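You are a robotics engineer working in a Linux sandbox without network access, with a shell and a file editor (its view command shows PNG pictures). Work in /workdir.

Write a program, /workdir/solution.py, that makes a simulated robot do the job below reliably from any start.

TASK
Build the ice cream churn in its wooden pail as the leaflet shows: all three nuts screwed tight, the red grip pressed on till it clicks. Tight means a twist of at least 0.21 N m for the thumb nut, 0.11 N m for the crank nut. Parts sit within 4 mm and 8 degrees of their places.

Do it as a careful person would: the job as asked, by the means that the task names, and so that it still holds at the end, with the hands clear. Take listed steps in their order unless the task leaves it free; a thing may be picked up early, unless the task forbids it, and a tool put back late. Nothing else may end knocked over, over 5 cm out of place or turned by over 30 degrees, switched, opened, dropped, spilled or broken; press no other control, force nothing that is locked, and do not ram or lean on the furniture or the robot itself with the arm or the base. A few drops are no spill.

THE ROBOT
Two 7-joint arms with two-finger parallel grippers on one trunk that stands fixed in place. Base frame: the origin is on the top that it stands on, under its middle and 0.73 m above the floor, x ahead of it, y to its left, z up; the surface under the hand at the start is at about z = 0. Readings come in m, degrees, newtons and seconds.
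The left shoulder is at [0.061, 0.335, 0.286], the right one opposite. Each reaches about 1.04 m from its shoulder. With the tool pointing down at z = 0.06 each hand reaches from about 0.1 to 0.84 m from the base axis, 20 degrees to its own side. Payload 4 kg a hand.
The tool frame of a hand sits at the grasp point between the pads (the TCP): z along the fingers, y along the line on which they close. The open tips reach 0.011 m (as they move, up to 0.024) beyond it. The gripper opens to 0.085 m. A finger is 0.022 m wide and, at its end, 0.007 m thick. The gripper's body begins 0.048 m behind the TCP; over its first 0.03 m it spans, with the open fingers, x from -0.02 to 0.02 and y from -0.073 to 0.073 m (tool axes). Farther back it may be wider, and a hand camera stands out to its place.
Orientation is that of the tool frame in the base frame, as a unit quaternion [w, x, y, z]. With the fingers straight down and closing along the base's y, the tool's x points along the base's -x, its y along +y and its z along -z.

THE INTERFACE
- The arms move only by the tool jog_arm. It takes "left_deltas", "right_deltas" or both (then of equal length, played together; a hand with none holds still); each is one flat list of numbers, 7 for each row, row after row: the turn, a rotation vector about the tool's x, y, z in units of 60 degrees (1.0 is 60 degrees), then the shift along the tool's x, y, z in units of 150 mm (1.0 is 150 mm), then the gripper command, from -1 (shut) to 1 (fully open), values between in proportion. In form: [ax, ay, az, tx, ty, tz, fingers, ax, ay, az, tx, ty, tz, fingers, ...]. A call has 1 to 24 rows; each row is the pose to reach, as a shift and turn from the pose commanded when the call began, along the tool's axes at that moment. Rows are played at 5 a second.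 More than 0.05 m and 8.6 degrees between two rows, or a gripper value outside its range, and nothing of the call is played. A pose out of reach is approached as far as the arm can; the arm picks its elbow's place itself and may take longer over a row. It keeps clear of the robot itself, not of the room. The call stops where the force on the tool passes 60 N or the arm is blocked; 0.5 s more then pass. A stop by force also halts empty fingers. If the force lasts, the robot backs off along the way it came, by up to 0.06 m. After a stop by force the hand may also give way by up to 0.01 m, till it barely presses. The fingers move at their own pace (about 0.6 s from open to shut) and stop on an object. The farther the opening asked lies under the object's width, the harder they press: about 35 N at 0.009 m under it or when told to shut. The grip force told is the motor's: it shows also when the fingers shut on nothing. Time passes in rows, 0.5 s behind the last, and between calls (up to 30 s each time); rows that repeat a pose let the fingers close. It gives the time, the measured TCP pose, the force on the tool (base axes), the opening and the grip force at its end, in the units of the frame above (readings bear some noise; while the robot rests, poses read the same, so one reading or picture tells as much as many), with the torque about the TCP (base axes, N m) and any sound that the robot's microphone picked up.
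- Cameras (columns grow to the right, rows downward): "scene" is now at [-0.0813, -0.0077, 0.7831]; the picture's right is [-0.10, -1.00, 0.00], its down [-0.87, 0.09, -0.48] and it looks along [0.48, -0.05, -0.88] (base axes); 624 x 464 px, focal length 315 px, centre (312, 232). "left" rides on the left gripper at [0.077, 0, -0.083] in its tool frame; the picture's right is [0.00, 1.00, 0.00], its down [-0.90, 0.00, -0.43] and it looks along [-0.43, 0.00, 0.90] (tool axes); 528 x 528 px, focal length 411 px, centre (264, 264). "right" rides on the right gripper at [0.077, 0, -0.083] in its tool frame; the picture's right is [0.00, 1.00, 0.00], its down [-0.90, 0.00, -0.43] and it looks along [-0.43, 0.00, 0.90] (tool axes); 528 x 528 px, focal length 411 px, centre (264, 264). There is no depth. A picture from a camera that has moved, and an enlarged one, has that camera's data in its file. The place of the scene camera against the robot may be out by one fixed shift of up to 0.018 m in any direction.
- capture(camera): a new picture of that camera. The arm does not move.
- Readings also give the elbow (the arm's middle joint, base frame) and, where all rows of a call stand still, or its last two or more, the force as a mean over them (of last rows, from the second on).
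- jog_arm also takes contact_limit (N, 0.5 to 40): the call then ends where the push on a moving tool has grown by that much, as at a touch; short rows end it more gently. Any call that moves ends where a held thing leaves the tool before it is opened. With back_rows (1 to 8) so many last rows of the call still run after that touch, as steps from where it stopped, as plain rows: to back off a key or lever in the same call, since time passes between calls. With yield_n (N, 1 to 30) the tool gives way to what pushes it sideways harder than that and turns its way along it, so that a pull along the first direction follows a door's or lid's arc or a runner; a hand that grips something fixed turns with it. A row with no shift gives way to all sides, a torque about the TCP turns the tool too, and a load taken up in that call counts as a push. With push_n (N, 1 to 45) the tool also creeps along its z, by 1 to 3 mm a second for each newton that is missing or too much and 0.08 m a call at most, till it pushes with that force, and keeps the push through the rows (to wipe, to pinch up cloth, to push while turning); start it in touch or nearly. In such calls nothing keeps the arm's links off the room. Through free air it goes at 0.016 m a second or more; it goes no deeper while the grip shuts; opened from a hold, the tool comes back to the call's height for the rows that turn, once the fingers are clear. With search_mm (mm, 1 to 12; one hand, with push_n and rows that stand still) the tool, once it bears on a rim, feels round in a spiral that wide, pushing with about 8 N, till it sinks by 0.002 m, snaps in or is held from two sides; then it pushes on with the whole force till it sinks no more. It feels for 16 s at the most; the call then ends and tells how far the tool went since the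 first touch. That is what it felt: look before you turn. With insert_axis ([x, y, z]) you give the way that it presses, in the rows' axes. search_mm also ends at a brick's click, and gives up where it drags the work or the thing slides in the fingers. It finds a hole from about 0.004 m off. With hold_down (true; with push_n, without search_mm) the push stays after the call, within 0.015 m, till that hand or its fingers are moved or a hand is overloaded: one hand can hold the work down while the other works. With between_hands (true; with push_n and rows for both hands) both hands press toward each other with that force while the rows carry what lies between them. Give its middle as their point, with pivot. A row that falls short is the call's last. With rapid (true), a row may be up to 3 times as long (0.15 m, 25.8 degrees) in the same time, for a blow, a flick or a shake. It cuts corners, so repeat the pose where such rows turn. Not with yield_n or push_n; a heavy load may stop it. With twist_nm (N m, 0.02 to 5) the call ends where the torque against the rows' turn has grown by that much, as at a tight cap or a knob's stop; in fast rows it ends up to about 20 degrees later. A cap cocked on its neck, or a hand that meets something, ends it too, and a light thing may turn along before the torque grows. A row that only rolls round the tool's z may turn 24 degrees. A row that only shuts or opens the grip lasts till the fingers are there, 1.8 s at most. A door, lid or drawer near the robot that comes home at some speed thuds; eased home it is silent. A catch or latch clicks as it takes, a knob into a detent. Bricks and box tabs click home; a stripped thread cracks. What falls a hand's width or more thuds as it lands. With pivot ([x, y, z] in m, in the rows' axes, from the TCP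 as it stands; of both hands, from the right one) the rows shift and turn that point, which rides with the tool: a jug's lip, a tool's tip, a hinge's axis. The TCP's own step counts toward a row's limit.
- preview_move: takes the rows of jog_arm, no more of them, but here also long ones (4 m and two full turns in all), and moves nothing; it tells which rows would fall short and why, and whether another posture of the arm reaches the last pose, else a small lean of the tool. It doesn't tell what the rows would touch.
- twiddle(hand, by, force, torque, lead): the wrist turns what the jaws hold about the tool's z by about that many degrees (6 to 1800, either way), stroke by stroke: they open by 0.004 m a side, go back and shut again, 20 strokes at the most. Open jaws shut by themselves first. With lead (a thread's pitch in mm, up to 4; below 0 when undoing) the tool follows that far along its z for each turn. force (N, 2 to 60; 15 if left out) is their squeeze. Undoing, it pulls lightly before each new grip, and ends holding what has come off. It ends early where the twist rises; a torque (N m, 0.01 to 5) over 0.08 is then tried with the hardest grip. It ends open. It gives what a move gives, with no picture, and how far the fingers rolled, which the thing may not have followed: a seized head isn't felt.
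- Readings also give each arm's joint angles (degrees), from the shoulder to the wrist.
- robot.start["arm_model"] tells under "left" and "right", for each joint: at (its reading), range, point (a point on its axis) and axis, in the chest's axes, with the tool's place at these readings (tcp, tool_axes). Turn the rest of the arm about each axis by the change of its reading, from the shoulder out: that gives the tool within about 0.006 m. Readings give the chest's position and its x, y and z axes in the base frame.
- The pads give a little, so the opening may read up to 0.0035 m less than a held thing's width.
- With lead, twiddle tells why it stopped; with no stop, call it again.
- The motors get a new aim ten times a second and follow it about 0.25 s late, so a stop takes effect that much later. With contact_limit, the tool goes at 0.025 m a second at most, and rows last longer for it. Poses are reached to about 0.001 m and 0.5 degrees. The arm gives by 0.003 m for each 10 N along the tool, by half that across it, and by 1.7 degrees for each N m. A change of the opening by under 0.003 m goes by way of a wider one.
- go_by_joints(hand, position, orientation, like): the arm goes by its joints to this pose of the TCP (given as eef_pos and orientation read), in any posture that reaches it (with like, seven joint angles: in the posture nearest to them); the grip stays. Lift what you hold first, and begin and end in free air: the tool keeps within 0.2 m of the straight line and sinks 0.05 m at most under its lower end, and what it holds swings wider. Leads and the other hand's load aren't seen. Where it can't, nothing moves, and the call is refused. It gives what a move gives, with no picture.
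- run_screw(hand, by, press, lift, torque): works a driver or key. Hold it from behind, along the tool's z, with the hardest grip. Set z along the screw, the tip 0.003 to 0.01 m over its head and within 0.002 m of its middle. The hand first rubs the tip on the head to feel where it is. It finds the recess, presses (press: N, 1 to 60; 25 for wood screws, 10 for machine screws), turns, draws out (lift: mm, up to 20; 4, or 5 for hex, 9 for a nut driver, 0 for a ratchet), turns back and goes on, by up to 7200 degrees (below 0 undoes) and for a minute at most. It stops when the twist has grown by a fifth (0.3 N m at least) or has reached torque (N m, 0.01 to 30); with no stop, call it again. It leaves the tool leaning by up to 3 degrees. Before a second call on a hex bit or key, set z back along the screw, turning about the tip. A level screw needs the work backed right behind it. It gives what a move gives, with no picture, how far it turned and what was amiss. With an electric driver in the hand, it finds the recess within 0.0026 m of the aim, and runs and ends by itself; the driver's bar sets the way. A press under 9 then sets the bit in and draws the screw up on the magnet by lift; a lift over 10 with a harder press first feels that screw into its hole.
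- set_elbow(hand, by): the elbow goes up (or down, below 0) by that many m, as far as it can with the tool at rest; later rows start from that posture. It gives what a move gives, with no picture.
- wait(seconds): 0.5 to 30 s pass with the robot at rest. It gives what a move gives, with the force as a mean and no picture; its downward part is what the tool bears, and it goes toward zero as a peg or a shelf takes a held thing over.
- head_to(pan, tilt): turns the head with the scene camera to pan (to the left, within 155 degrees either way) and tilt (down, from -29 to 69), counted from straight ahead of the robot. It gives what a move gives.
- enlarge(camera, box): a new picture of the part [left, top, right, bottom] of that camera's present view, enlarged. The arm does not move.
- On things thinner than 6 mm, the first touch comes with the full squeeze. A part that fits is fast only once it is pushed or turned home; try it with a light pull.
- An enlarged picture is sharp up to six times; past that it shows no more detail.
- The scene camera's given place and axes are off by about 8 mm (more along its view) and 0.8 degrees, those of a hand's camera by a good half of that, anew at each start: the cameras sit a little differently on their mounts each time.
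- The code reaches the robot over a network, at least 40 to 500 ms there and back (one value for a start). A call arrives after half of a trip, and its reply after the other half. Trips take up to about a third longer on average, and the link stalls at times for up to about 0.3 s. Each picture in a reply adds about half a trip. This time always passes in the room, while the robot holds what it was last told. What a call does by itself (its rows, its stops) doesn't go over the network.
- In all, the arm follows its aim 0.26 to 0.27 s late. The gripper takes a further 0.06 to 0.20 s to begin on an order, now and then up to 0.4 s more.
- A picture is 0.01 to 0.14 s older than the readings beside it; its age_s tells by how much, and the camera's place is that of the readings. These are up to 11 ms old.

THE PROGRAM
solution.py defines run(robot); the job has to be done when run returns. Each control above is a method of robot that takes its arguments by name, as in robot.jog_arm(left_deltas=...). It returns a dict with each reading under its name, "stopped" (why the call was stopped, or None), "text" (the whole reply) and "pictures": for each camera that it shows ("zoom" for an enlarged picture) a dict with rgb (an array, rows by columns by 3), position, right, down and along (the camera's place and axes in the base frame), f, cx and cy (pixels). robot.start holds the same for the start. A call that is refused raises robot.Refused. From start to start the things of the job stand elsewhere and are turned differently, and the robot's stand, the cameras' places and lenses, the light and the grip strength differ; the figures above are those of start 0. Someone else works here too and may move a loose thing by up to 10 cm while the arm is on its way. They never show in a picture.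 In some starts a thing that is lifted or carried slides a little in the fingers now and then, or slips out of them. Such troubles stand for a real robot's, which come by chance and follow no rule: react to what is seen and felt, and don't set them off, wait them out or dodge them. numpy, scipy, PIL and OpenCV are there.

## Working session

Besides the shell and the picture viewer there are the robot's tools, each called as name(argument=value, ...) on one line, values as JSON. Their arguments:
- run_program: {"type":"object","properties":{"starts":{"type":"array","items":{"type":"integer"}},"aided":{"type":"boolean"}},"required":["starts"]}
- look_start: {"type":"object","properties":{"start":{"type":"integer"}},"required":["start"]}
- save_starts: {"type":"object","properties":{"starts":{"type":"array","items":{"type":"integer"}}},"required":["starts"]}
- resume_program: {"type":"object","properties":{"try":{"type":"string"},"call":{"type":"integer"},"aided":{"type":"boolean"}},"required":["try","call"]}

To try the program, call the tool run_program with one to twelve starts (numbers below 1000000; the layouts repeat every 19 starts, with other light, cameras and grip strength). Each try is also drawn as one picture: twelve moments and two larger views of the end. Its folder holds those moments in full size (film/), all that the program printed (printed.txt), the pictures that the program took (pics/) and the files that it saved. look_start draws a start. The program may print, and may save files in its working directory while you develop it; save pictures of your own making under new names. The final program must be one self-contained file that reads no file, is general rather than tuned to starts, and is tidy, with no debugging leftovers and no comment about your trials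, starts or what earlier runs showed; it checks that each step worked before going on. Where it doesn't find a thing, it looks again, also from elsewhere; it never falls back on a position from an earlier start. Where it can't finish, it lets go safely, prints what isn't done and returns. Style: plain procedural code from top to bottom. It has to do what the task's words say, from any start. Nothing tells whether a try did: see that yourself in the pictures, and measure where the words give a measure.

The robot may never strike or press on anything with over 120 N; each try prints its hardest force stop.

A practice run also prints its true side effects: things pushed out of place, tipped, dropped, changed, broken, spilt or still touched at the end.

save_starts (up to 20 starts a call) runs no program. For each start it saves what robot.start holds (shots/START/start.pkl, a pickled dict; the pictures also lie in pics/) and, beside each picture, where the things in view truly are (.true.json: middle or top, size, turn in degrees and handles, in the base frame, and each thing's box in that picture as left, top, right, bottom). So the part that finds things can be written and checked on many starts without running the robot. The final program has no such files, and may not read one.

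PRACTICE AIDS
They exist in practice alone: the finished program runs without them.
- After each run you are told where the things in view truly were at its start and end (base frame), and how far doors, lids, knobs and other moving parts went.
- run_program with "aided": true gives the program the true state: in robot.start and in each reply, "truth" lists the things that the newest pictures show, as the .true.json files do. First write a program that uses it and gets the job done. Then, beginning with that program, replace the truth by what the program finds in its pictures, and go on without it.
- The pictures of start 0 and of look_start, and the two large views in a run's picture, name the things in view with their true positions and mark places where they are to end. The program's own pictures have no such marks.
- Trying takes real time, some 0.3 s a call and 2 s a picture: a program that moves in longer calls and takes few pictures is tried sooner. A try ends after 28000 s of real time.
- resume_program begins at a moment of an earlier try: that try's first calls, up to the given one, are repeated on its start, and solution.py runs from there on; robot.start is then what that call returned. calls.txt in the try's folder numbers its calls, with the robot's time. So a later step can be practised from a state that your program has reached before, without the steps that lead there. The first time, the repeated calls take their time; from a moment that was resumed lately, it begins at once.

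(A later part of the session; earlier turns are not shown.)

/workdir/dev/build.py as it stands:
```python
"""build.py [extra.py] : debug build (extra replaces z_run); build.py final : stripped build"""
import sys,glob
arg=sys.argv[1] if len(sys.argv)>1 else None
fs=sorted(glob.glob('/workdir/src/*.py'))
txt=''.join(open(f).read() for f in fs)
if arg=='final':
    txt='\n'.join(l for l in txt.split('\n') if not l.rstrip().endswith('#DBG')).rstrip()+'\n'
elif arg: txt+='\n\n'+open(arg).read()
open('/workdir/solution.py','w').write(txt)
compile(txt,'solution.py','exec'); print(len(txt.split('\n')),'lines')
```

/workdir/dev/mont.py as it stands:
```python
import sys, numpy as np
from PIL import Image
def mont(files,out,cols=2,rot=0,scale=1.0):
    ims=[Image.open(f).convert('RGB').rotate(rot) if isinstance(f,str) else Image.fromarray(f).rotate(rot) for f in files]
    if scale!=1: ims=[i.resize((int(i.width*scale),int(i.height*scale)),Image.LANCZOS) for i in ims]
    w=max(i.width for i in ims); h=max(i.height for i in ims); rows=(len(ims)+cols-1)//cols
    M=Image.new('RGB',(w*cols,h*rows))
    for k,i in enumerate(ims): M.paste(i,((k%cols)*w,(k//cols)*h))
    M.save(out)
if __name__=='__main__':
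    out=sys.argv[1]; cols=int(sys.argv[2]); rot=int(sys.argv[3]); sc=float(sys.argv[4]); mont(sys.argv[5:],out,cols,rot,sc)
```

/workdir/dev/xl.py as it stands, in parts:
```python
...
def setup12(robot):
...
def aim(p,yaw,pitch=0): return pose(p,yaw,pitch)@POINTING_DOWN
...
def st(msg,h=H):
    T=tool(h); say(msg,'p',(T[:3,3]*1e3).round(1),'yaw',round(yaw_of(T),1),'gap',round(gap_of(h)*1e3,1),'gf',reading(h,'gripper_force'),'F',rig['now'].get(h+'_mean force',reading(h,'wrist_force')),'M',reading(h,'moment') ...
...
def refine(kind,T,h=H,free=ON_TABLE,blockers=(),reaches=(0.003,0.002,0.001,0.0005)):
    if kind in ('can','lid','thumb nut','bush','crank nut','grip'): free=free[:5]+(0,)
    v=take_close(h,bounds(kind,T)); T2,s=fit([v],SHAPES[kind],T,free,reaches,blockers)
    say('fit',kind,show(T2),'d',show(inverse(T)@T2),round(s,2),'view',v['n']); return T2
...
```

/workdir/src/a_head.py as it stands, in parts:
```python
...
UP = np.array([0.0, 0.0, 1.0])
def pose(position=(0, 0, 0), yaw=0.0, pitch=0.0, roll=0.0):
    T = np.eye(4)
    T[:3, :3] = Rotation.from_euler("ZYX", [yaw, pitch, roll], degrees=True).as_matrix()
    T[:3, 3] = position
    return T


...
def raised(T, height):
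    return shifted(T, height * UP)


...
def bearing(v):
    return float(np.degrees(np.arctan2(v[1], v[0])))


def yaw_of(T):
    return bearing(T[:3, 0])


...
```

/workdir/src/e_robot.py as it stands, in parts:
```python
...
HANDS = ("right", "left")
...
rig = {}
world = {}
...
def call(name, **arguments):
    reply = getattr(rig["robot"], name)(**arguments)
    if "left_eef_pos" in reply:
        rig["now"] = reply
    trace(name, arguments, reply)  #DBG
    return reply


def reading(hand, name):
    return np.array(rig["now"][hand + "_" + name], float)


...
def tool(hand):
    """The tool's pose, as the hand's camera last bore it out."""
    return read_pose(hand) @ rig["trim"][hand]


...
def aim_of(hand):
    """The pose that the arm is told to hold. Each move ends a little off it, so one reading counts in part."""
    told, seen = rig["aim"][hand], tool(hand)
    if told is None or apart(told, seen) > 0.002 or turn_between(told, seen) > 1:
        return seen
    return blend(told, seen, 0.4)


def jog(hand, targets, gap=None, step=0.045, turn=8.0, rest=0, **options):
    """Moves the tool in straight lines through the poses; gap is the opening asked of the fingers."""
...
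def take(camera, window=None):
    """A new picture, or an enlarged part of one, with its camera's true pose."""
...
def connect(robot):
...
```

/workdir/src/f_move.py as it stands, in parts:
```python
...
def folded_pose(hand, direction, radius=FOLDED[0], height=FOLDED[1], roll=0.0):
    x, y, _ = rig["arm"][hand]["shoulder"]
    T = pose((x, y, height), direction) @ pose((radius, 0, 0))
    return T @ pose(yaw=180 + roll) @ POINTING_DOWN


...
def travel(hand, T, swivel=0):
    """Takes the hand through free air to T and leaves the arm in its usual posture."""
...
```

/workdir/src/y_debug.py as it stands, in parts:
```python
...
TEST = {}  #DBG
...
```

resume_program(try="019_start12", call=501)

```text
start 12: the program ran to its end; ended at 1086 s after 33 calls; force stops 0; side effects: none; picture: runs/022_start12/film.png
truly, at the start (base frame, m): churn pail middle [0.33, -0.2, 0.089], turned -90.0 degrees; freezer pack middle [0.362, 0.1, 0.048], turned 156.0 degrees; freezer pack middle [0.451, -0.139, 0.048], turned -91.0 degrees; freezer pack middle [0.198, -0.22, 0.048], turned -143.0 degrees; freezer pack middle [0.515, -0.188, 0.048], turned -83.0 degrees; freezer pack middle [0.457, -0.263, 0.048], turned 99.0 degrees; freezer pack middle [0.52, -0.276, 0.048], turned -90.0 degrees; scraper slat middle [0.483, 0.118, 0.054], turned -15.0 degrees; scraper slat middle [0.473, 0.08, 0.054], turned -15.0 degrees; churn can middle [0.33, 0.006, 0.054], turned 94.0 degrees; churn dasher middle [0.458, -0.011, 0.093], turned -92.0 degrees; can lid middle [0.246, -0.515, 0.014], turned -95.0 degrees; churn bridge middle [0.339, -0.35, 0.008], turned 0.0 degrees; bearing bush middle [0.564, 0.08, 0.01], turned 38.0 degrees; churn crank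 middle [0.368, -0.43, 0.023], turned 95.0 degrees; thumb nut middle [0.245, 0.032, 0.009], turned 97.0 degrees
truly, at the end (base frame, m): churn pail middle [0.33, -0.201, 0.089], turned -90.0 degrees; freezer pack middle [0.299, -0.145, 0.06], turned -150.0 degrees; freezer pack middle [0.362, -0.258, 0.06], turned -150.0 degrees; freezer pack middle [0.198, -0.22, 0.048], turned -143.0 degrees; freezer pack middle [0.265, -0.2, 0.06], turned -91.0 degrees; freezer pack middle [0.396, -0.201, 0.06], turned 90.0 degrees; freezer pack middle [0.297, -0.256, 0.06], turned 149.0 degrees; churn can middle [0.331, -0.2, 0.066], turned 168.0 degrees; can lid middle [0.331, -0.2, 0.126], turned 34.0 degrees; churn bridge middle [0.331, -0.201, 0.158], turned 90.0 degrees; bearing bush middle [0.331, -0.2, 0.163], turned -21.0 degrees; churn crank middle [0.318, -0.227, 0.194], turned -115.0 degrees; thumb nut middle [0.33, -0.302, 0.174], turned 14.0 degrees; thumb nut middle [0.327, 0.187, 0.009], turned 62.0 degrees; crank nut middle [0.331, -0.2, 0.2], turned -26.0 degrees; crank grip middle [0.304, -0.256, 0.204], turned 26.0 degrees
  0.43] 0.688457190990448
[6 1046s] room 0.02
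[7 1052s] leg right [  15.   -3.   -3.  113.   -0.   70. -108.] [-4. 20. -0. 83.  0. 77. 60.] [-7. 20. -4. 83.  2. 77. 59.]
[10 1054s] fit grip [ 507.23 -364.17    0.  ] ypr [0. 0. 0.] d [-0.27  0.03  0.  ] ypr [0. 0. 0.] 0.97 view 10
[12 1058s] at grasp p [ 507.3 -364.    44.6] yaw 56.0 gap 47.3 gf 0.0 F [-0.1  0.3 -0.5] M [ 0.   -0.02  0.  ]
[13 1059s] closed p [ 507.3 -364.    44.7] yaw 56.0 gap 24.5 gf 31.1 F [-0.17, 0.07, 0.2] M [ 0.02 -0.05  0.01]
[15 1062s] lifted p [ 506.1 -365.5  325.5] yaw 56.0 gap 24.5 gf 31.3 F [-0.47, 0.16, 0.85] M [-0.03  0.02  0.01]
[16 1062s] in hand [-0.04  0.42 -0.12] ypr [-0.01 -0.38  0.55] 0.9 view 16
[17 1065s] leg right [-7. 19. -4. 80.  1. 81. 60.] [ 17.  -7.  -0. 109.   0.  78.  -5.] [  6.  -7.  -9. 109.  -1.  78.  -2.]
[19 1066s] view 19
[20 1068s] above p [ 304.5 -255.   270.2] yaw 12.0 gap 24.5 gf 31.0 F [-0.1  0.   0. ] M [ 0.    0.   -0.02]
[21 1070s]    < jog_arm {'contact_limit': 5} stopped in row 10 (right hand): the force on the tool changed by as much as was asked; the commanded pose now lies on the row's line, as far along as the tool got
[21 1070s] down p [ 305.2 -255.9  255.6] yaw 11.9 gap 24.5 gf 30.6 F [0.6 0.2 0.2] M [ 0.01 -0.02 -0.01]
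[21 1070s] part at [ 0.48  0.19 30.21] ypr [-0.31 -0.23 -0.21]
[23 1072s] press p [ 305.5 -255.1  254.7] yaw 11.9 gap 24.5 gf 30.7 F [0.14, -0.33, -0.48] M [ 0.01 -0.02  0.02]
[23 1072s] part at [ 0.06  1.31 29.28] ypr [-0.31 -0.14  0.17]
[24 1074s] press p [ 305.6 -255.1  253.9] yaw 11.9 gap 24.5 gf 30.6 F [-0.01, 0.21, 0.08] M [-0.01 -0.03  0.  ]
[24 1074s] part at [ 0.12  1.37 28.48] ypr [-0.31 -0.14  0.17]
[25 1076s] press p [ 305.4 -255.3  252.7] yaw 11.9 gap 24.5 gf 30.7 F [-0.13, -0.26, -0.03] M [-0.01  0.    0.02]
[25 1076s] part at [ 0.11  1.08 27.29] ypr [-0.31 -0.14  0.17]
[26 1077s] press p [ 305.5 -255.4  251.9] yaw 11.9 gap 24.5 gf 30.8 F [-0.05, 0.14, 0.17] M [-0.02 -0.01 -0.05]
[26 1077s] part at [ 0.25  1.07 26.49] ypr [-0.31 -0.14  0.17]
[27 1079s] press p [ 305.4 -255.2  249.8] yaw 11.9 gap 24.5 gf 31.3 F [0.02, -0.53, 0.35] M [-0.01  0.03 -0.03]
[27 1079s] part at [ 0.02  1.14 24.39] ypr [-0.31 -0.14  0.17]
[28 1080s] press p [ 305.5 -255.2  248.7] yaw 11.9 gap 24.5 gf 31.0 F [-0.01, -0.42, 0.64] M [ 0.   -0.02 -0.01]
[28 1080s] part at [ 0.09  1.2  23.29] ypr [-0.31 -0.14  0.17]
[30 1082s] open p [ 305.8 -255.4  248.3] yaw 11.9 gap 32.3 gf 0.1 F [0.39, -0.2, 0.16] M [0.02 0.04 0.  ]
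[33 1085s] view 33
```

```bash
cd /workdir && cat > dev/x2.py <<'E'
exec(open('/workdir/dev/xl.py').read())
def run(robot):
    setup12(robot); TEST['jpg']=1
    take(H); T=refine('grip',pose((0.304,-0.256,0.181)),free=(0.001,0.001,0.001,0,0,0))
    P=aim(T[:3,3]+UP*(0.0458+0.024),yaw_of(tool(H))+180)
    jog(H,[raised(P,0.006)],gap=0); jog(H,[raised(P,-0.004)],step=0.001,contact_limit=3); st('touch')
    T0=aim_of(H)
    for k in range(16):
        r=jog(H,[raised(aim_of(H) if k==0 else rig['aim'][H],-0.0007)],step=0.001,rest=2) if 0 else call('jog_arm',right_deltas=[0,0,0,0,0,0.0007/0.15,-1]*3); st('press')
        if reading(H,'wrist_force')[2]>45 or 'click' in r['text']: break
    print({k:v for k,v in r.items() if not k.startswith(('left','right','chest','head','text'))})
    jog(H,[raised(tool(H),0.06)]); refine('grip',T,free=(0.001,0.001,0.001,0,0,0))
E
python3 dev/build.py dev/x2.py
```

```text
782 lines
```

resume_program(try="022_start12", call=533)

```text
start 12: the program ran to its end; ended at 1114 s after 22 calls; force stops 0; side effects: none; picture: runs/023_start12/film.png
truly, at the start (base frame, m): churn pail middle [0.33, -0.2, 0.089], turned -90.0 degrees; freezer pack middle [0.362, 0.1, 0.048], turned 156.0 degrees; freezer pack middle [0.451, -0.139, 0.048], turned -91.0 degrees; freezer pack middle [0.198, -0.22, 0.048], turned -143.0 degrees; freezer pack middle [0.515, -0.188, 0.048], turned -83.0 degrees; freezer pack middle [0.457, -0.263, 0.048], turned 99.0 degrees; freezer pack middle [0.52, -0.276, 0.048], turned -90.0 degrees; scraper slat middle [0.483, 0.118, 0.054], turned -15.0 degrees; scraper slat middle [0.473, 0.08, 0.054], turned -15.0 degrees; churn can middle [0.33, 0.006, 0.054], turned 94.0 degrees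; churn dasher middle [0.458, -0.011, 0.093], turned -92.0 degrees; can lid middle [0.246, -0.515, 0.014], turned -95.0 degrees; churn bridge middle [0.339, -0.35, 0.008], turned 0.0 degrees; bearing bush middle [0.564, 0.08, 0.01], turned 38.0 degrees; churn crank middle [0.368, -0.43, 0.023], turned 95.0 degrees; thumb nut middle [0.245, 0.032, 0.009], turned 97.0 degrees
truly, at the end (base frame, m): churn pail middle [0.33, -0.201, 0.089], turned -90.0 degrees; freezer pack middle [0.299, -0.145, 0.06], turned -150.0 degrees; freezer pack middle [0.362, -0.258, 0.06], turned -150.0 degrees; freezer pack middle [0.198, -0.22, 0.048], turned -143.0 degrees; freezer pack middle [0.265, -0.2, 0.06], turned -91.0 degrees; freezer pack middle [0.396, -0.201, 0.06], turned 90.0 degrees; freezer pack middle [0.297, -0.256, 0.06], turned 149.0 degrees; churn can middle [0.331, -0.2, 0.066], turned 168.0 degrees; can lid middle [0.331, -0.2, 0.126], turned 34.0 degrees; churn bridge middle [0.331, -0.201, 0.158], turned 90.0 degrees; bearing bush middle [0.331, -0.2, 0.163], turned -21.0 degrees; churn crank middle [0.317, -0.228, 0.194], turned -116.0 degrees; thumb nut middle [0.33, -0.302, 0.174], turned 14.0 degrees; thumb nut middle [0.327, 0.187, 0.009], turned 62.0 degrees; crank nut middle [0.331, -0.2, 0.2], turned -26.0 degrees; crank grip middle [0.303, -0.257, 0.202], turned 26.0 degrees
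[2 1085s] fit grip [ 303.06 -256.11  180.68] ypr [0. 0. 0.] d [-0.94 -0.11 -0.32] ypr [0. 0. 0.] 0.8 view 2
[4 1090s]    < jog_arm {'contact_limit': 3} heard: snap | stopped in row 10 (right hand): the force on the tool changed by as much as was asked; the commanded pose now lies on the row's line, as far along as the tool got
[4 1090s] touch p [ 303.2 -256.   247.9] yaw 11.9 gap 0.0 gf 22.8 F [-0.4 -0.4  0.2] M [-0.01  0.04 -0.02]
[5 1092s] press p [ 303.2 -256.   248. ] yaw 11.9 gap 0.0 gf 23.1 F [-0.25, 0.0, 0.29] M [ 0.02 -0.01 -0.01]
[6 1093s] press p [ 303.2 -256.4  246.9] yaw 11.9 gap 0.0 gf 22.3 F [-0.4, -0.57, 1.13] M [-0.04  0.02 -0.01]
[7 1094s] press p [ 303.1 -256.6  246.3] yaw 11.9 gap 0.0 gf 21.3 F [-0.26, -0.33, 1.53] M [-0.01 -0.01 -0.01]
[8 1096s] press p [ 303.1 -256.7  246. ] yaw 11.9 gap 0.0 gf 20.8 F [-0.55, -1.07, 2.47] M [-0.03  0.04  0.  ]
[9 1097s] press p [ 303.2 -256.3  245.6] yaw 11.8 gap 0.0 gf 21.2 F [-0.84, -2.64, 4.3] M [-0.04 -0.02  0.  ]
[10 1098s] press p [ 303.3 -256.8  245.1] yaw 11.9 gap 0.0 gf 21.1 F [-1.06, -1.85, 4.78] M [-0.05 -0.03  0.03]
[11 1100s] press p [ 303.6 -256.9  245. ] yaw 11.9 gap 0.0 gf 20.9 F [-0.89, -1.76, 4.74] M [-0.04  0.02 -0.03]
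[12 1101s] press p [ 303.5 -257.1  244.7] yaw 11.8 gap 0.0 gf 20.2 F [-1.35, -2.64, 6.36] M [-0.1  -0.01 -0.02]
[13 1103s] press p [ 303.3 -257.3  244.5] yaw 11.8 gap 0.0 gf 20.8 F [-1.14, -3.92, 8.07] M [-0.07  0.03  0.01]
[14 1104s] press p [ 303.4 -257.4  244.5] yaw 11.8 gap 0.0 gf 21.0 F [-1.57, -3.66, 8.32] M [-0.09  0.04  0.01]
[15 1106s] press p [ 303.8 -257.7  244.2] yaw 11.8 gap 0.0 gf 21.0 F [-1.91, -4.63, 10.41] M [-0.1   0.02  0.01]
[16 1107s] press p [ 303.6 -257.7  244.1] yaw 11.8 gap 0.0 gf 21.5 F [-2.17, -4.49, 12.98] M [-0.14  0.04 -0.02]
[17 1108s] press p [ 303.6 -257.7  244.1] yaw 11.8 gap 0.0 gf 20.7 F [-2.11, -4.57, 12.88] M [-0.11  0.03 -0.03]
[18 1110s] press p [ 303.6 -257.7  244. ] yaw 12.1 gap 0.0 gf 21.1 F [-2.28, -4.73, 15.52] M [-0.11  0.02 -0.03]
[19 1111s] press p [ 303.6 -257.7  244. ] yaw 12.1 gap 0.0 gf 20.8 F [-2.47, -4.8, 15.37] M [-0.1   0.03 -0.07]
[20 1112s] press p [ 303.4 -257.5  243.8] yaw 12.1 gap 0.0 gf 20.5 F [-2.88, -5.13, 17.92] M [-0.13 -0.01 -0.02]
{'stopped': None, 'time': 1112.5, 'pictures': {}}
[22 1114s] fit grip [ 302.46 -256.68  179.94] ypr [0. 0. 0.] d [-0.6  -0.57 -0.74] ypr [0. 0. 0.] 0.76 view 22
```

```bash
cd /workdir
cat > dev/x1.py <<'E'
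def run(robot):
    connect(robot); world.update(things=[],clutter=np.zeros((0,3))); TEST['jpg']=0
    globals()['say']=lambda *a:None
    for hand in HANDS:
        T=tool(hand)
        jog(hand,[raised(T,max(0,0.40-T[2,3]))])
    for hand,d in (('left',None),('right',-110)):
        T=tool(hand); q=reading(hand,'joint angles')
        d=bearing(T[:3,3]-rig['arm'][hand]['shoulder']) if d is None else d
        travel(hand,folded_pose(hand,d,roll=0))
    for pan in (15,-45):
        call('head_to',pan=pan,tilt=55); take('scene')
E
python3 dev/build.py dev/x1.py
cat > /tmp/a.py <<'E'
exec(open('/workdir/dev/meas.py').read())
ims=[]
for k in (0,2,4,7,8,9):
    for f in sorted(glob.glob(f'/workdir/runs/008_start{k}/v*.pkl')): ims.append(pickle.load(open(f,'rb'))['rgb'])
mont(ims,'view/a.png',4,0,0.75)
E
python3 /tmp/a.py
```

```text
782 lines
```

View /workdir/view/a.png

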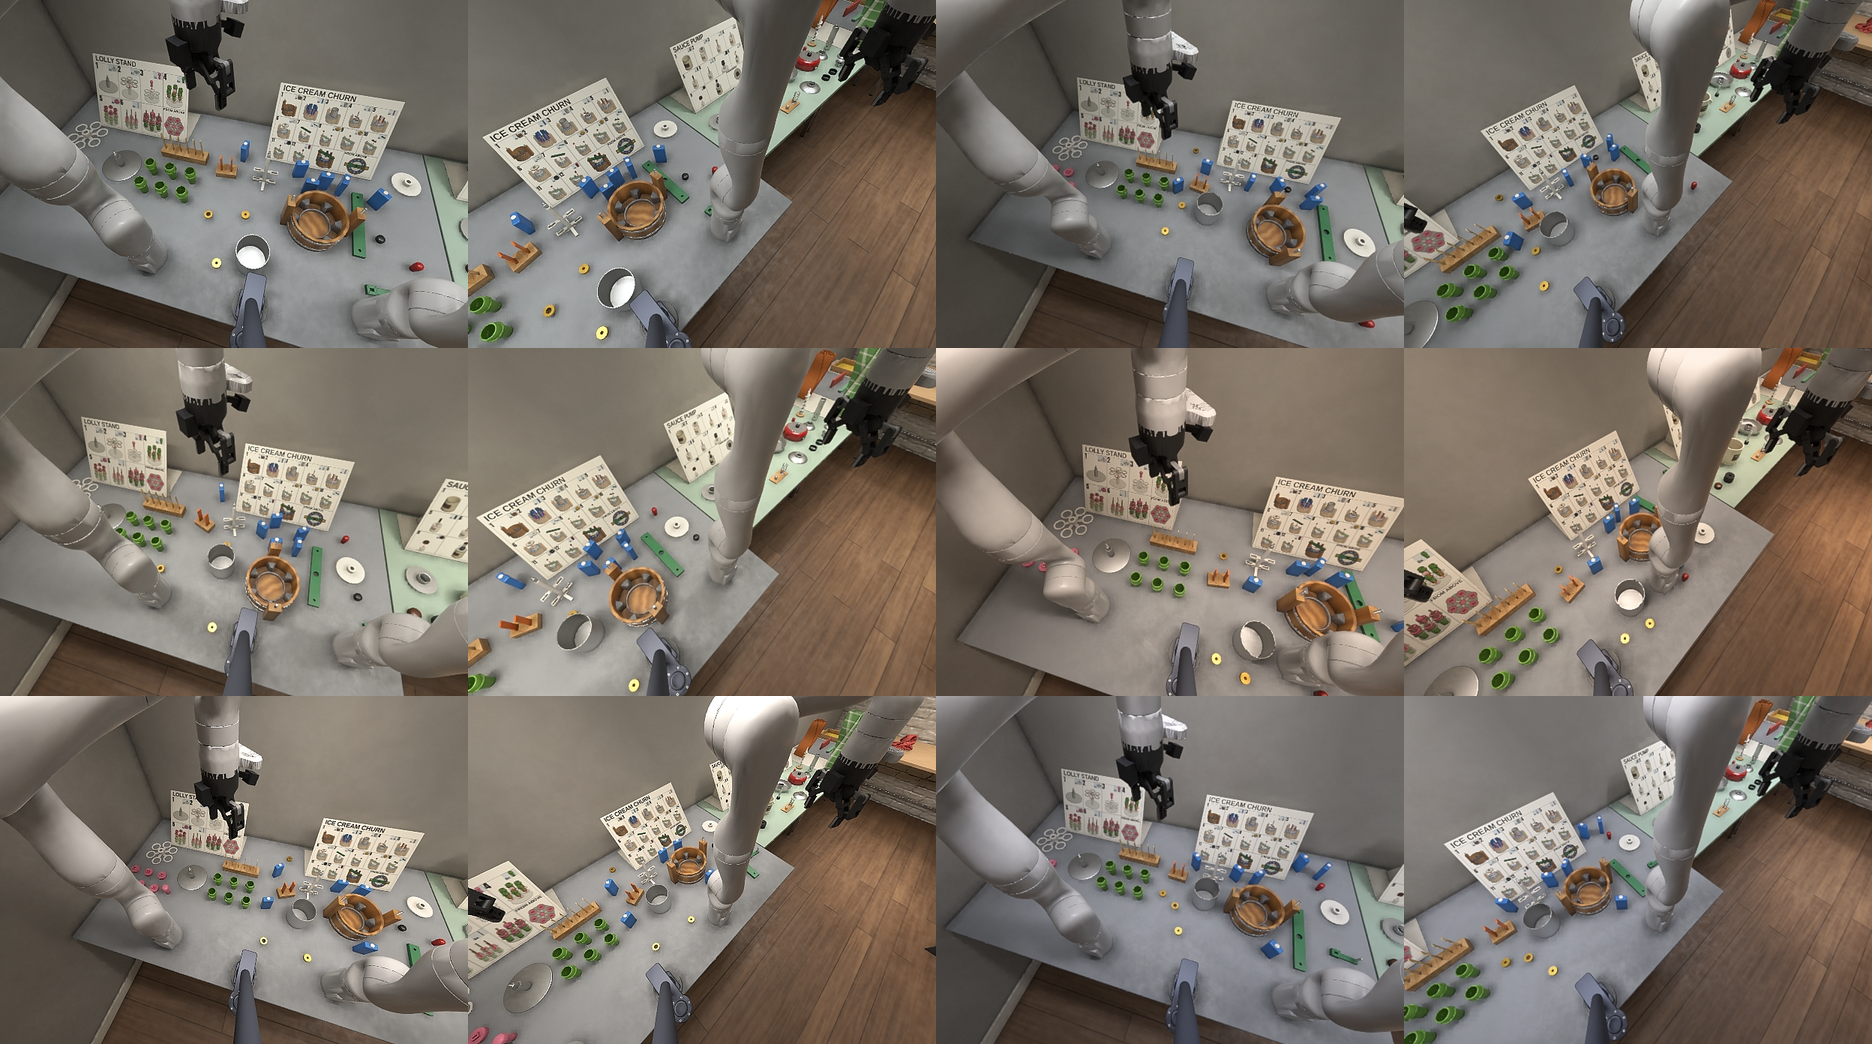

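```bash
cd /workdir && ls && wc -l src/*.py dev/*.py && cat dev/x1.py dev/build.py
```

```text
dev
pics
runs
shots
solution.py
src
start0
view
   77 src/a_head.py
   62 src/b_parts.py
   90 src/c_geom.py
  127 src/d_fit.py
  223 src/e_robot.py
  177 src/f_move.py
   11 src/y_debug.py
   73 dev/base.py
   10 dev/build.py
   28 dev/kin.py
   18 dev/lay.py
   54 dev/meas.py
   11 dev/mont.py
    7 dev/pk.py
   10 dev/sv.py
   22 dev/t1.py
   46 dev/t2.py
   13 dev/t3.py
   12 dev/t4.py
   21 dev/t5.py
   28 dev/t6.py
   15 dev/t7.py
   20 dev/t8.py
   12 dev/x1.py
   12 dev/x2.py
   14 dev/x3.py
   79 dev/xl.py
 1272 total
def run(robot):
    connect(robot); world.update(things=[],clutter=np.zeros((0,3))); TEST['jpg']=0
    globals()['say']=lambda *a:None
    for hand in HANDS:
        T=tool(hand)
        jog(hand,[raised(T,max(0,0.40-T[2,3]))])
    for hand,d in (('left',None),('right',-110)):
        T=tool(hand); q=reading(hand,'joint angles')
        d=bearing(T[:3,3]-rig['arm'][hand]['shoulder']) if d is None else d
        travel(hand,folded_pose(hand,d,roll=0))
    for pan in (15,-45):
        call('head_to',pan=pan,tilt=55); take('scene')
"""build.py [extra.py] : debug build (extra replaces z_run); build.py final : stripped build"""
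import sys,glob
arg=sys.argv[1] if len(sys.argv)>1 else None
fs=sorted(glob.glob('/workdir/src/*.py'))
txt=''.join(open(f).read() for f in fs)
if arg=='final':
    txt='\n'.join(l for l in txt.split('\n') if not l.rstrip().endswith('#DBG')).rstrip()+'\n'
elif arg: txt+='\n\n'+open(arg).read()
open('/workdir/solution.py','w').write(txt)
compile(txt,'solution.py','exec'); print(len(txt.split('\n')),'lines')
```

```bash
cd /workdir && cat src/a_head.py src/b_parts.py src/c_geom.py
```

```text
"""Builds the ice cream churn in its pail, step by step as the leaflet shows.

Lengths are in metres and angles in degrees. A pose is a 4 x 4 matrix in the base frame.
"""
import itertools

import cv2
import numpy as np
from scipy.optimize import least_squares
from scipy.spatial.transform import Rotation

# ---------------------------------------------------------------- poses

UP = np.array([0.0, 0.0, 1.0])


def pose(position=(0, 0, 0), yaw=0.0, pitch=0.0, roll=0.0):
    T = np.eye(4)
    T[:3, :3] = Rotation.from_euler("ZYX", [yaw, pitch, roll], degrees=True).as_matrix()
    T[:3, 3] = position
    return T


def twist(x):
    """The pose made of the shift x[:3] and the rotation vector x[3:] (radians)."""
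    T = np.eye(4)
    T[:3, :3] = Rotation.from_rotvec(x[3:6]).as_matrix()
    T[:3, 3] = x[:3]
    return T


def inverse(T):
    return np.linalg.inv(T)


def apply(T, points):
    return np.asarray(points, float) @ T[:3, :3].T + T[:3, 3]


def shifted(T, by):
    out = T.copy()
    out[:3, 3] += by
    return out


def raised(T, height):
    return shifted(T, height * UP)


def norm(v):
    return np.linalg.norm(v, axis=-1)


def wrap(angle, period=360.0):
    return (angle + period / 2) % period - period / 2


def bearing(v):
    return float(np.degrees(np.arctan2(v[1], v[0])))


def yaw_of(T):
    return bearing(T[:3, 0])


def tilt_of(T):
    return float(np.degrees(np.arccos(np.clip(T[2, 2], -1, 1))))


def turn_between(A, B):
    return float(np.degrees(Rotation.from_matrix(A[:3, :3].T @ B[:3, :3]).magnitude()))


def apart(A, B):
    return float(norm(A[:3, 3] - B[:3, 3]))


# ---------------------------------------------------------------- the parts
# Sizes are written in millimetres. A part's frame is at the middle of its foot, z up.
# show names the edges that pictures are expected to have: top, bottom, sides, hole's top, hole's low end.


def box(x, y, length, width, z0, z1, show="tbs"):
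    return dict(kind="box", x=x / 1e3, y=y / 1e3, a=length / 2e3, b=width / 2e3, z0=z0 / 1e3, z1=z1 / 1e3, show=show)


def drum(x, y, across, z0, z1, show="tbs", bore=0.0, top=None):
    return dict(kind="drum", x=x / 1e3, y=y / 1e3, r=across / 2e3, top=(top or across) / 2e3, bore=bore / 2e3,
                z0=z0 / 1e3, z1=z1 / 1e3, show=show)


PAIL = [drum(0, 0, 179.5, 0, 92, "th", bore=162), drum(0, 0, 170, 0, 12, ""), drum(0, 0, 107, 12, 26, "thl", bore=100)]
for side in (-1, 1):
    PAIL += [box(101 * side, 0, 23, 37.3, 0, 149.8), drum(101 * side, 0, 7.8, 149.8, 177, "bs"),
             drum(101 * side, 0, 7.8, 177, 178.3, "t", top=5.8)]
DASHER = [drum(0, 0, 14, 8, 154, "ts"), box(0, 0, 11, 7, 154, 170.5, "sb"), drum(0, 0, 5.6, 170.5, 184.5, "s"),
          drum(0, 0, 5.6, 184.5, 186, "t", top=4), box(0, 0, 10, 90, 0, 8.3),
          box(0, 0, 38, 10, 65, 74, "t"), box(0, 0, 38, 10, 0, 16, "")]
for side in (-1, 1):
    DASHER += [box(31.7 * side, 0, 25.8, 14, 64.5, 74.5), box(31.7 * side, 0, 25.8, 14, 0, 16.5, "ts")]
SHAPES = {
    "pail": PAIL,
    "pack": [box(0, 0, 44.6, 20.6, 0, 90), drum(0, 0, 14, 90, 95)],
    "can": [drum(0, 0, 96.6, 0, 108.3, "tbsh", bore=93), drum(0, 0, 93, 0, 4, "t")],
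    "dasher": DASHER,
    "holder": [box(0, 0, 48, 80, 0, 28.3)],
    "slat": [box(0, 0, 19.7, 4.2, 0, 92)],
    "lid": [drum(0, 0, 106, 0, 11), drum(0, 0, 29.7, 11, 27, "tbsh", bore=15.5)],
    "bridge": [box(0, 0, 240, 37.7, 0, 15), drum(0, 0, 21.4, 15, 15, "t"),
               drum(101, 0, 9.4, 15, 15, "t"), drum(-101, 0, 9.4, 15, 15, "t")],
    "thumb nut": [drum(0, 0, 28.9, 5.8, 18.2, "tbsh", bore=9), drum(0, 0, 16, 0, 5.8, "", bore=9)],
    "bush": [drum(0, 0, 29.9, 12.7, 19, "tbsh", bore=15), drum(0, 0, 18, 0, 12.7, "bs", bore=15)],
    "crank": [box(0, 0, 27.8, 25.7, 0, 15.5), box(43.6, 0, 59.4, 17.5, 0, 9), box(0, 0, 12, 8, 15.5, 15.5, "t"),
              drum(62, 0, 7.9, 9, 45, "bs"), drum(62, 0, 7.9, 45, 46, "t", top=5.5)],
    "crank nut": [drum(0, 0, 27.4, 5.8, 18.8), drum(0, 0, 26, 18.8, 21.8, "t", top=22),
                  drum(0, 0, 22, 21.8, 24, "", top=11), drum(0, 0, 16, 0, 5.8, "")],
    "grip": [drum(0, 0, 17.3, 0, 24, "bs", top=24), drum(0, 0, 24, 24, 37.3, "ts"),
             drum(0, 0, 24, 37.3, 42.7, "ts", top=20), drum(0, 0, 20, 42.7, 45.8, "", top=10)],
}


def reach_of_tips(gap):
    """How far the fingertips lie beyond the TCP at this opening."""
    return 0.024 - 0.0572 * (0.9945 - np.sqrt(1 - (gap / 0.1144 - 0.1045) ** 2))


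def hand_solids(gap):
    """The gripper and wrist in the tool frame; the pads come first."""
    g, t = gap * 500, reach_of_tips(gap) * 1000
    solids = [box(0, side * (g + 3.5), 22, 7, t - 38, t) for side in (-1, 1)]
    for side in (-1, 1):
        elbow = 48 - 0.35 * g
        solids += [box(0, side * (g + 11), 22, 8, t - 40, t - 6), box(0, side * (g + 19.5), 36, 33, t - 58, t - 39),
                   box(0, side * (g + 3 + elbow / 2), 38, elbow, -50, t - 58)]
    return solids + [box(0, 0, 40, 128 + 0.6 * g, -104, -48), drum(0, 0, 78, -260, -103),
                     box(-45, 0, 23, 40, -121, -85), box(82, 0, 37, 27, -121, -86), box(50, 0, 30, 12, -128, -104),
                     box(55, 0, 50, 96, -173, -145)]


# ---------------------------------------------------------------- solids: edges, hiding, distance


def edges_of(solids, eye, spacing):
    """Points on the creases and outlines of the solids as seen from eye, with their directions."""
    points, tangents = [np.zeros((0, 3))], [np.zeros((0, 3))]

    def line(a, b):
        a, b = np.array(a, float), np.array(b, float)
        n = int(norm(b - a) / spacing) + 1
        points.append(a + np.outer(0.08 + 0.84 * (np.arange(n) + 0.5) / n, b - a))
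        tangents.append(np.tile((b - a) / norm(b - a), (n, 1)))

    def circle(x, y, r, z):
        a = np.linspace(0, 2 * np.pi, 4 * max(4, int(1.6 * r / spacing)), endpoint=False)
        points.append(np.c_[x + r * np.cos(a), y + r * np.sin(a), z + 0 * a])
        tangents.append(np.c_[-np.sin(a), np.cos(a), 0 * a])

    for s in solids:
        x, y, z0, z1, show = s["x"], s["y"], s["z0"], s["z1"], s["show"]
        if s["kind"] == "box":
            corners = [(x + i * s["a"], y + j * s["b"]) for i, j in ((1, 1), (-1, 1), (-1, -1), (1, -1))]
            for p, q in zip(corners, corners[1:] + corners[:1]):
                for letter, a, b in (("t", (*p, z1), (*q, z1)), ("b", (*p, z0), (*q, z0)), ("s", (*p, z0), (*p, z1))):
                    if letter in show:
                        line(a, b)
            continue
        for letter, r, z in (("t", s["top"], z1), ("b", s["r"], z0), ("h", s["bore"], z1), ("l", s["bore"], z0)):
            if letter in show:
                circle(x, y, r, z)
        away = np.hypot(eye[0] - x, eye[1] - y)
        r_eye = s["r"] + (s["top"] - s["r"]) * (eye[2] - z0) / max(z1 - z0, 1e-9)
        if "s" in show and away > abs(r_eye):
            for side in (-1, 1):
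                a = np.arctan2(eye[1] - y, eye[0] - x) + side * np.arccos(r_eye / away)
                line((x + s["r"] * np.cos(a), y + s["r"] * np.sin(a), z0),
                     (x + s["top"] * np.cos(a), y + s["top"] * np.sin(a), z1))
    return np.vstack(points), np.vstack(tangents)


def hidden_by(solids, points, eye, grow=-0.0002):
    """Which of the points have one of the solids between them and the eye."""
    ray = eye - points
    ray = np.where(np.abs(ray) < 1e-9, 1e-9, ray)
    hidden = np.zeros(len(points), bool)

    def slab(axis, low, high):
        a, b = (low - grow - points[:, axis]) / ray[:, axis], (high + grow - points[:, axis]) / ray[:, axis]
        return np.minimum(a, b), np.maximum(a, b)

    def column(x, y, r):
        px, py = points[:, 0] - x, points[:, 1] - y
        a = ray[:, 0] ** 2 + ray[:, 1] ** 2
        b = (px * ray[:, 0] + py * ray[:, 1]) / a
        root = np.sqrt(np.maximum(b * b - (px * px + py * py - r * r) / a, 0))
        return -b - root, -b + root

    for s in solids:
        if s["z1"] == s["z0"]:
            continue
        if s["kind"] == "box":
            spans = [slab(0, s["x"] - s["a"], s["x"] + s["a"]), slab(1, s["y"] - s["b"], s["y"] + s["b"])]
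        else:
            spans = [column(s["x"], s["y"], min(s["r"], s["top"]) + grow)]
        spans.append(slab(2, s["z0"], s["z1"]))
        enter = np.maximum(np.max([span[0] for span in spans], axis=0), 0)
        leave = np.minimum(np.min([span[1] for span in spans], axis=0), 1)
        through = leave > enter + 1e-7
        if s.get("bore"):
            a, b = column(s["x"], s["y"], s["bore"] - grow)
            through &= (enter < a) | (leave > b)
        hidden |= through
    return hidden


def distance_to(solids, points):
    """How far each point is from the nearest solid; below zero inside one."""
    best = np.full(len(points), np.inf)
    for s in solids:
        dx, dy = np.abs(points[:, 0] - s["x"]), np.abs(points[:, 1] - s["y"])
        dz = np.maximum(s["z0"] - points[:, 2], points[:, 2] - s["z1"])
        if s["kind"] == "box":
            d = np.array([dx - s["a"], dy - s["b"], dz])
        else:
            r = np.hypot(dx, dy)
            d = np.array([np.maximum(r - max(s["r"], s["top"]), s["bore"] - r if s["bore"] else -1.0), dz])
        best = np.minimum(best, np.sqrt((np.maximum(d, 0) ** 2).sum(0)) + np.minimum(d.max(0), 0))
    return best
```

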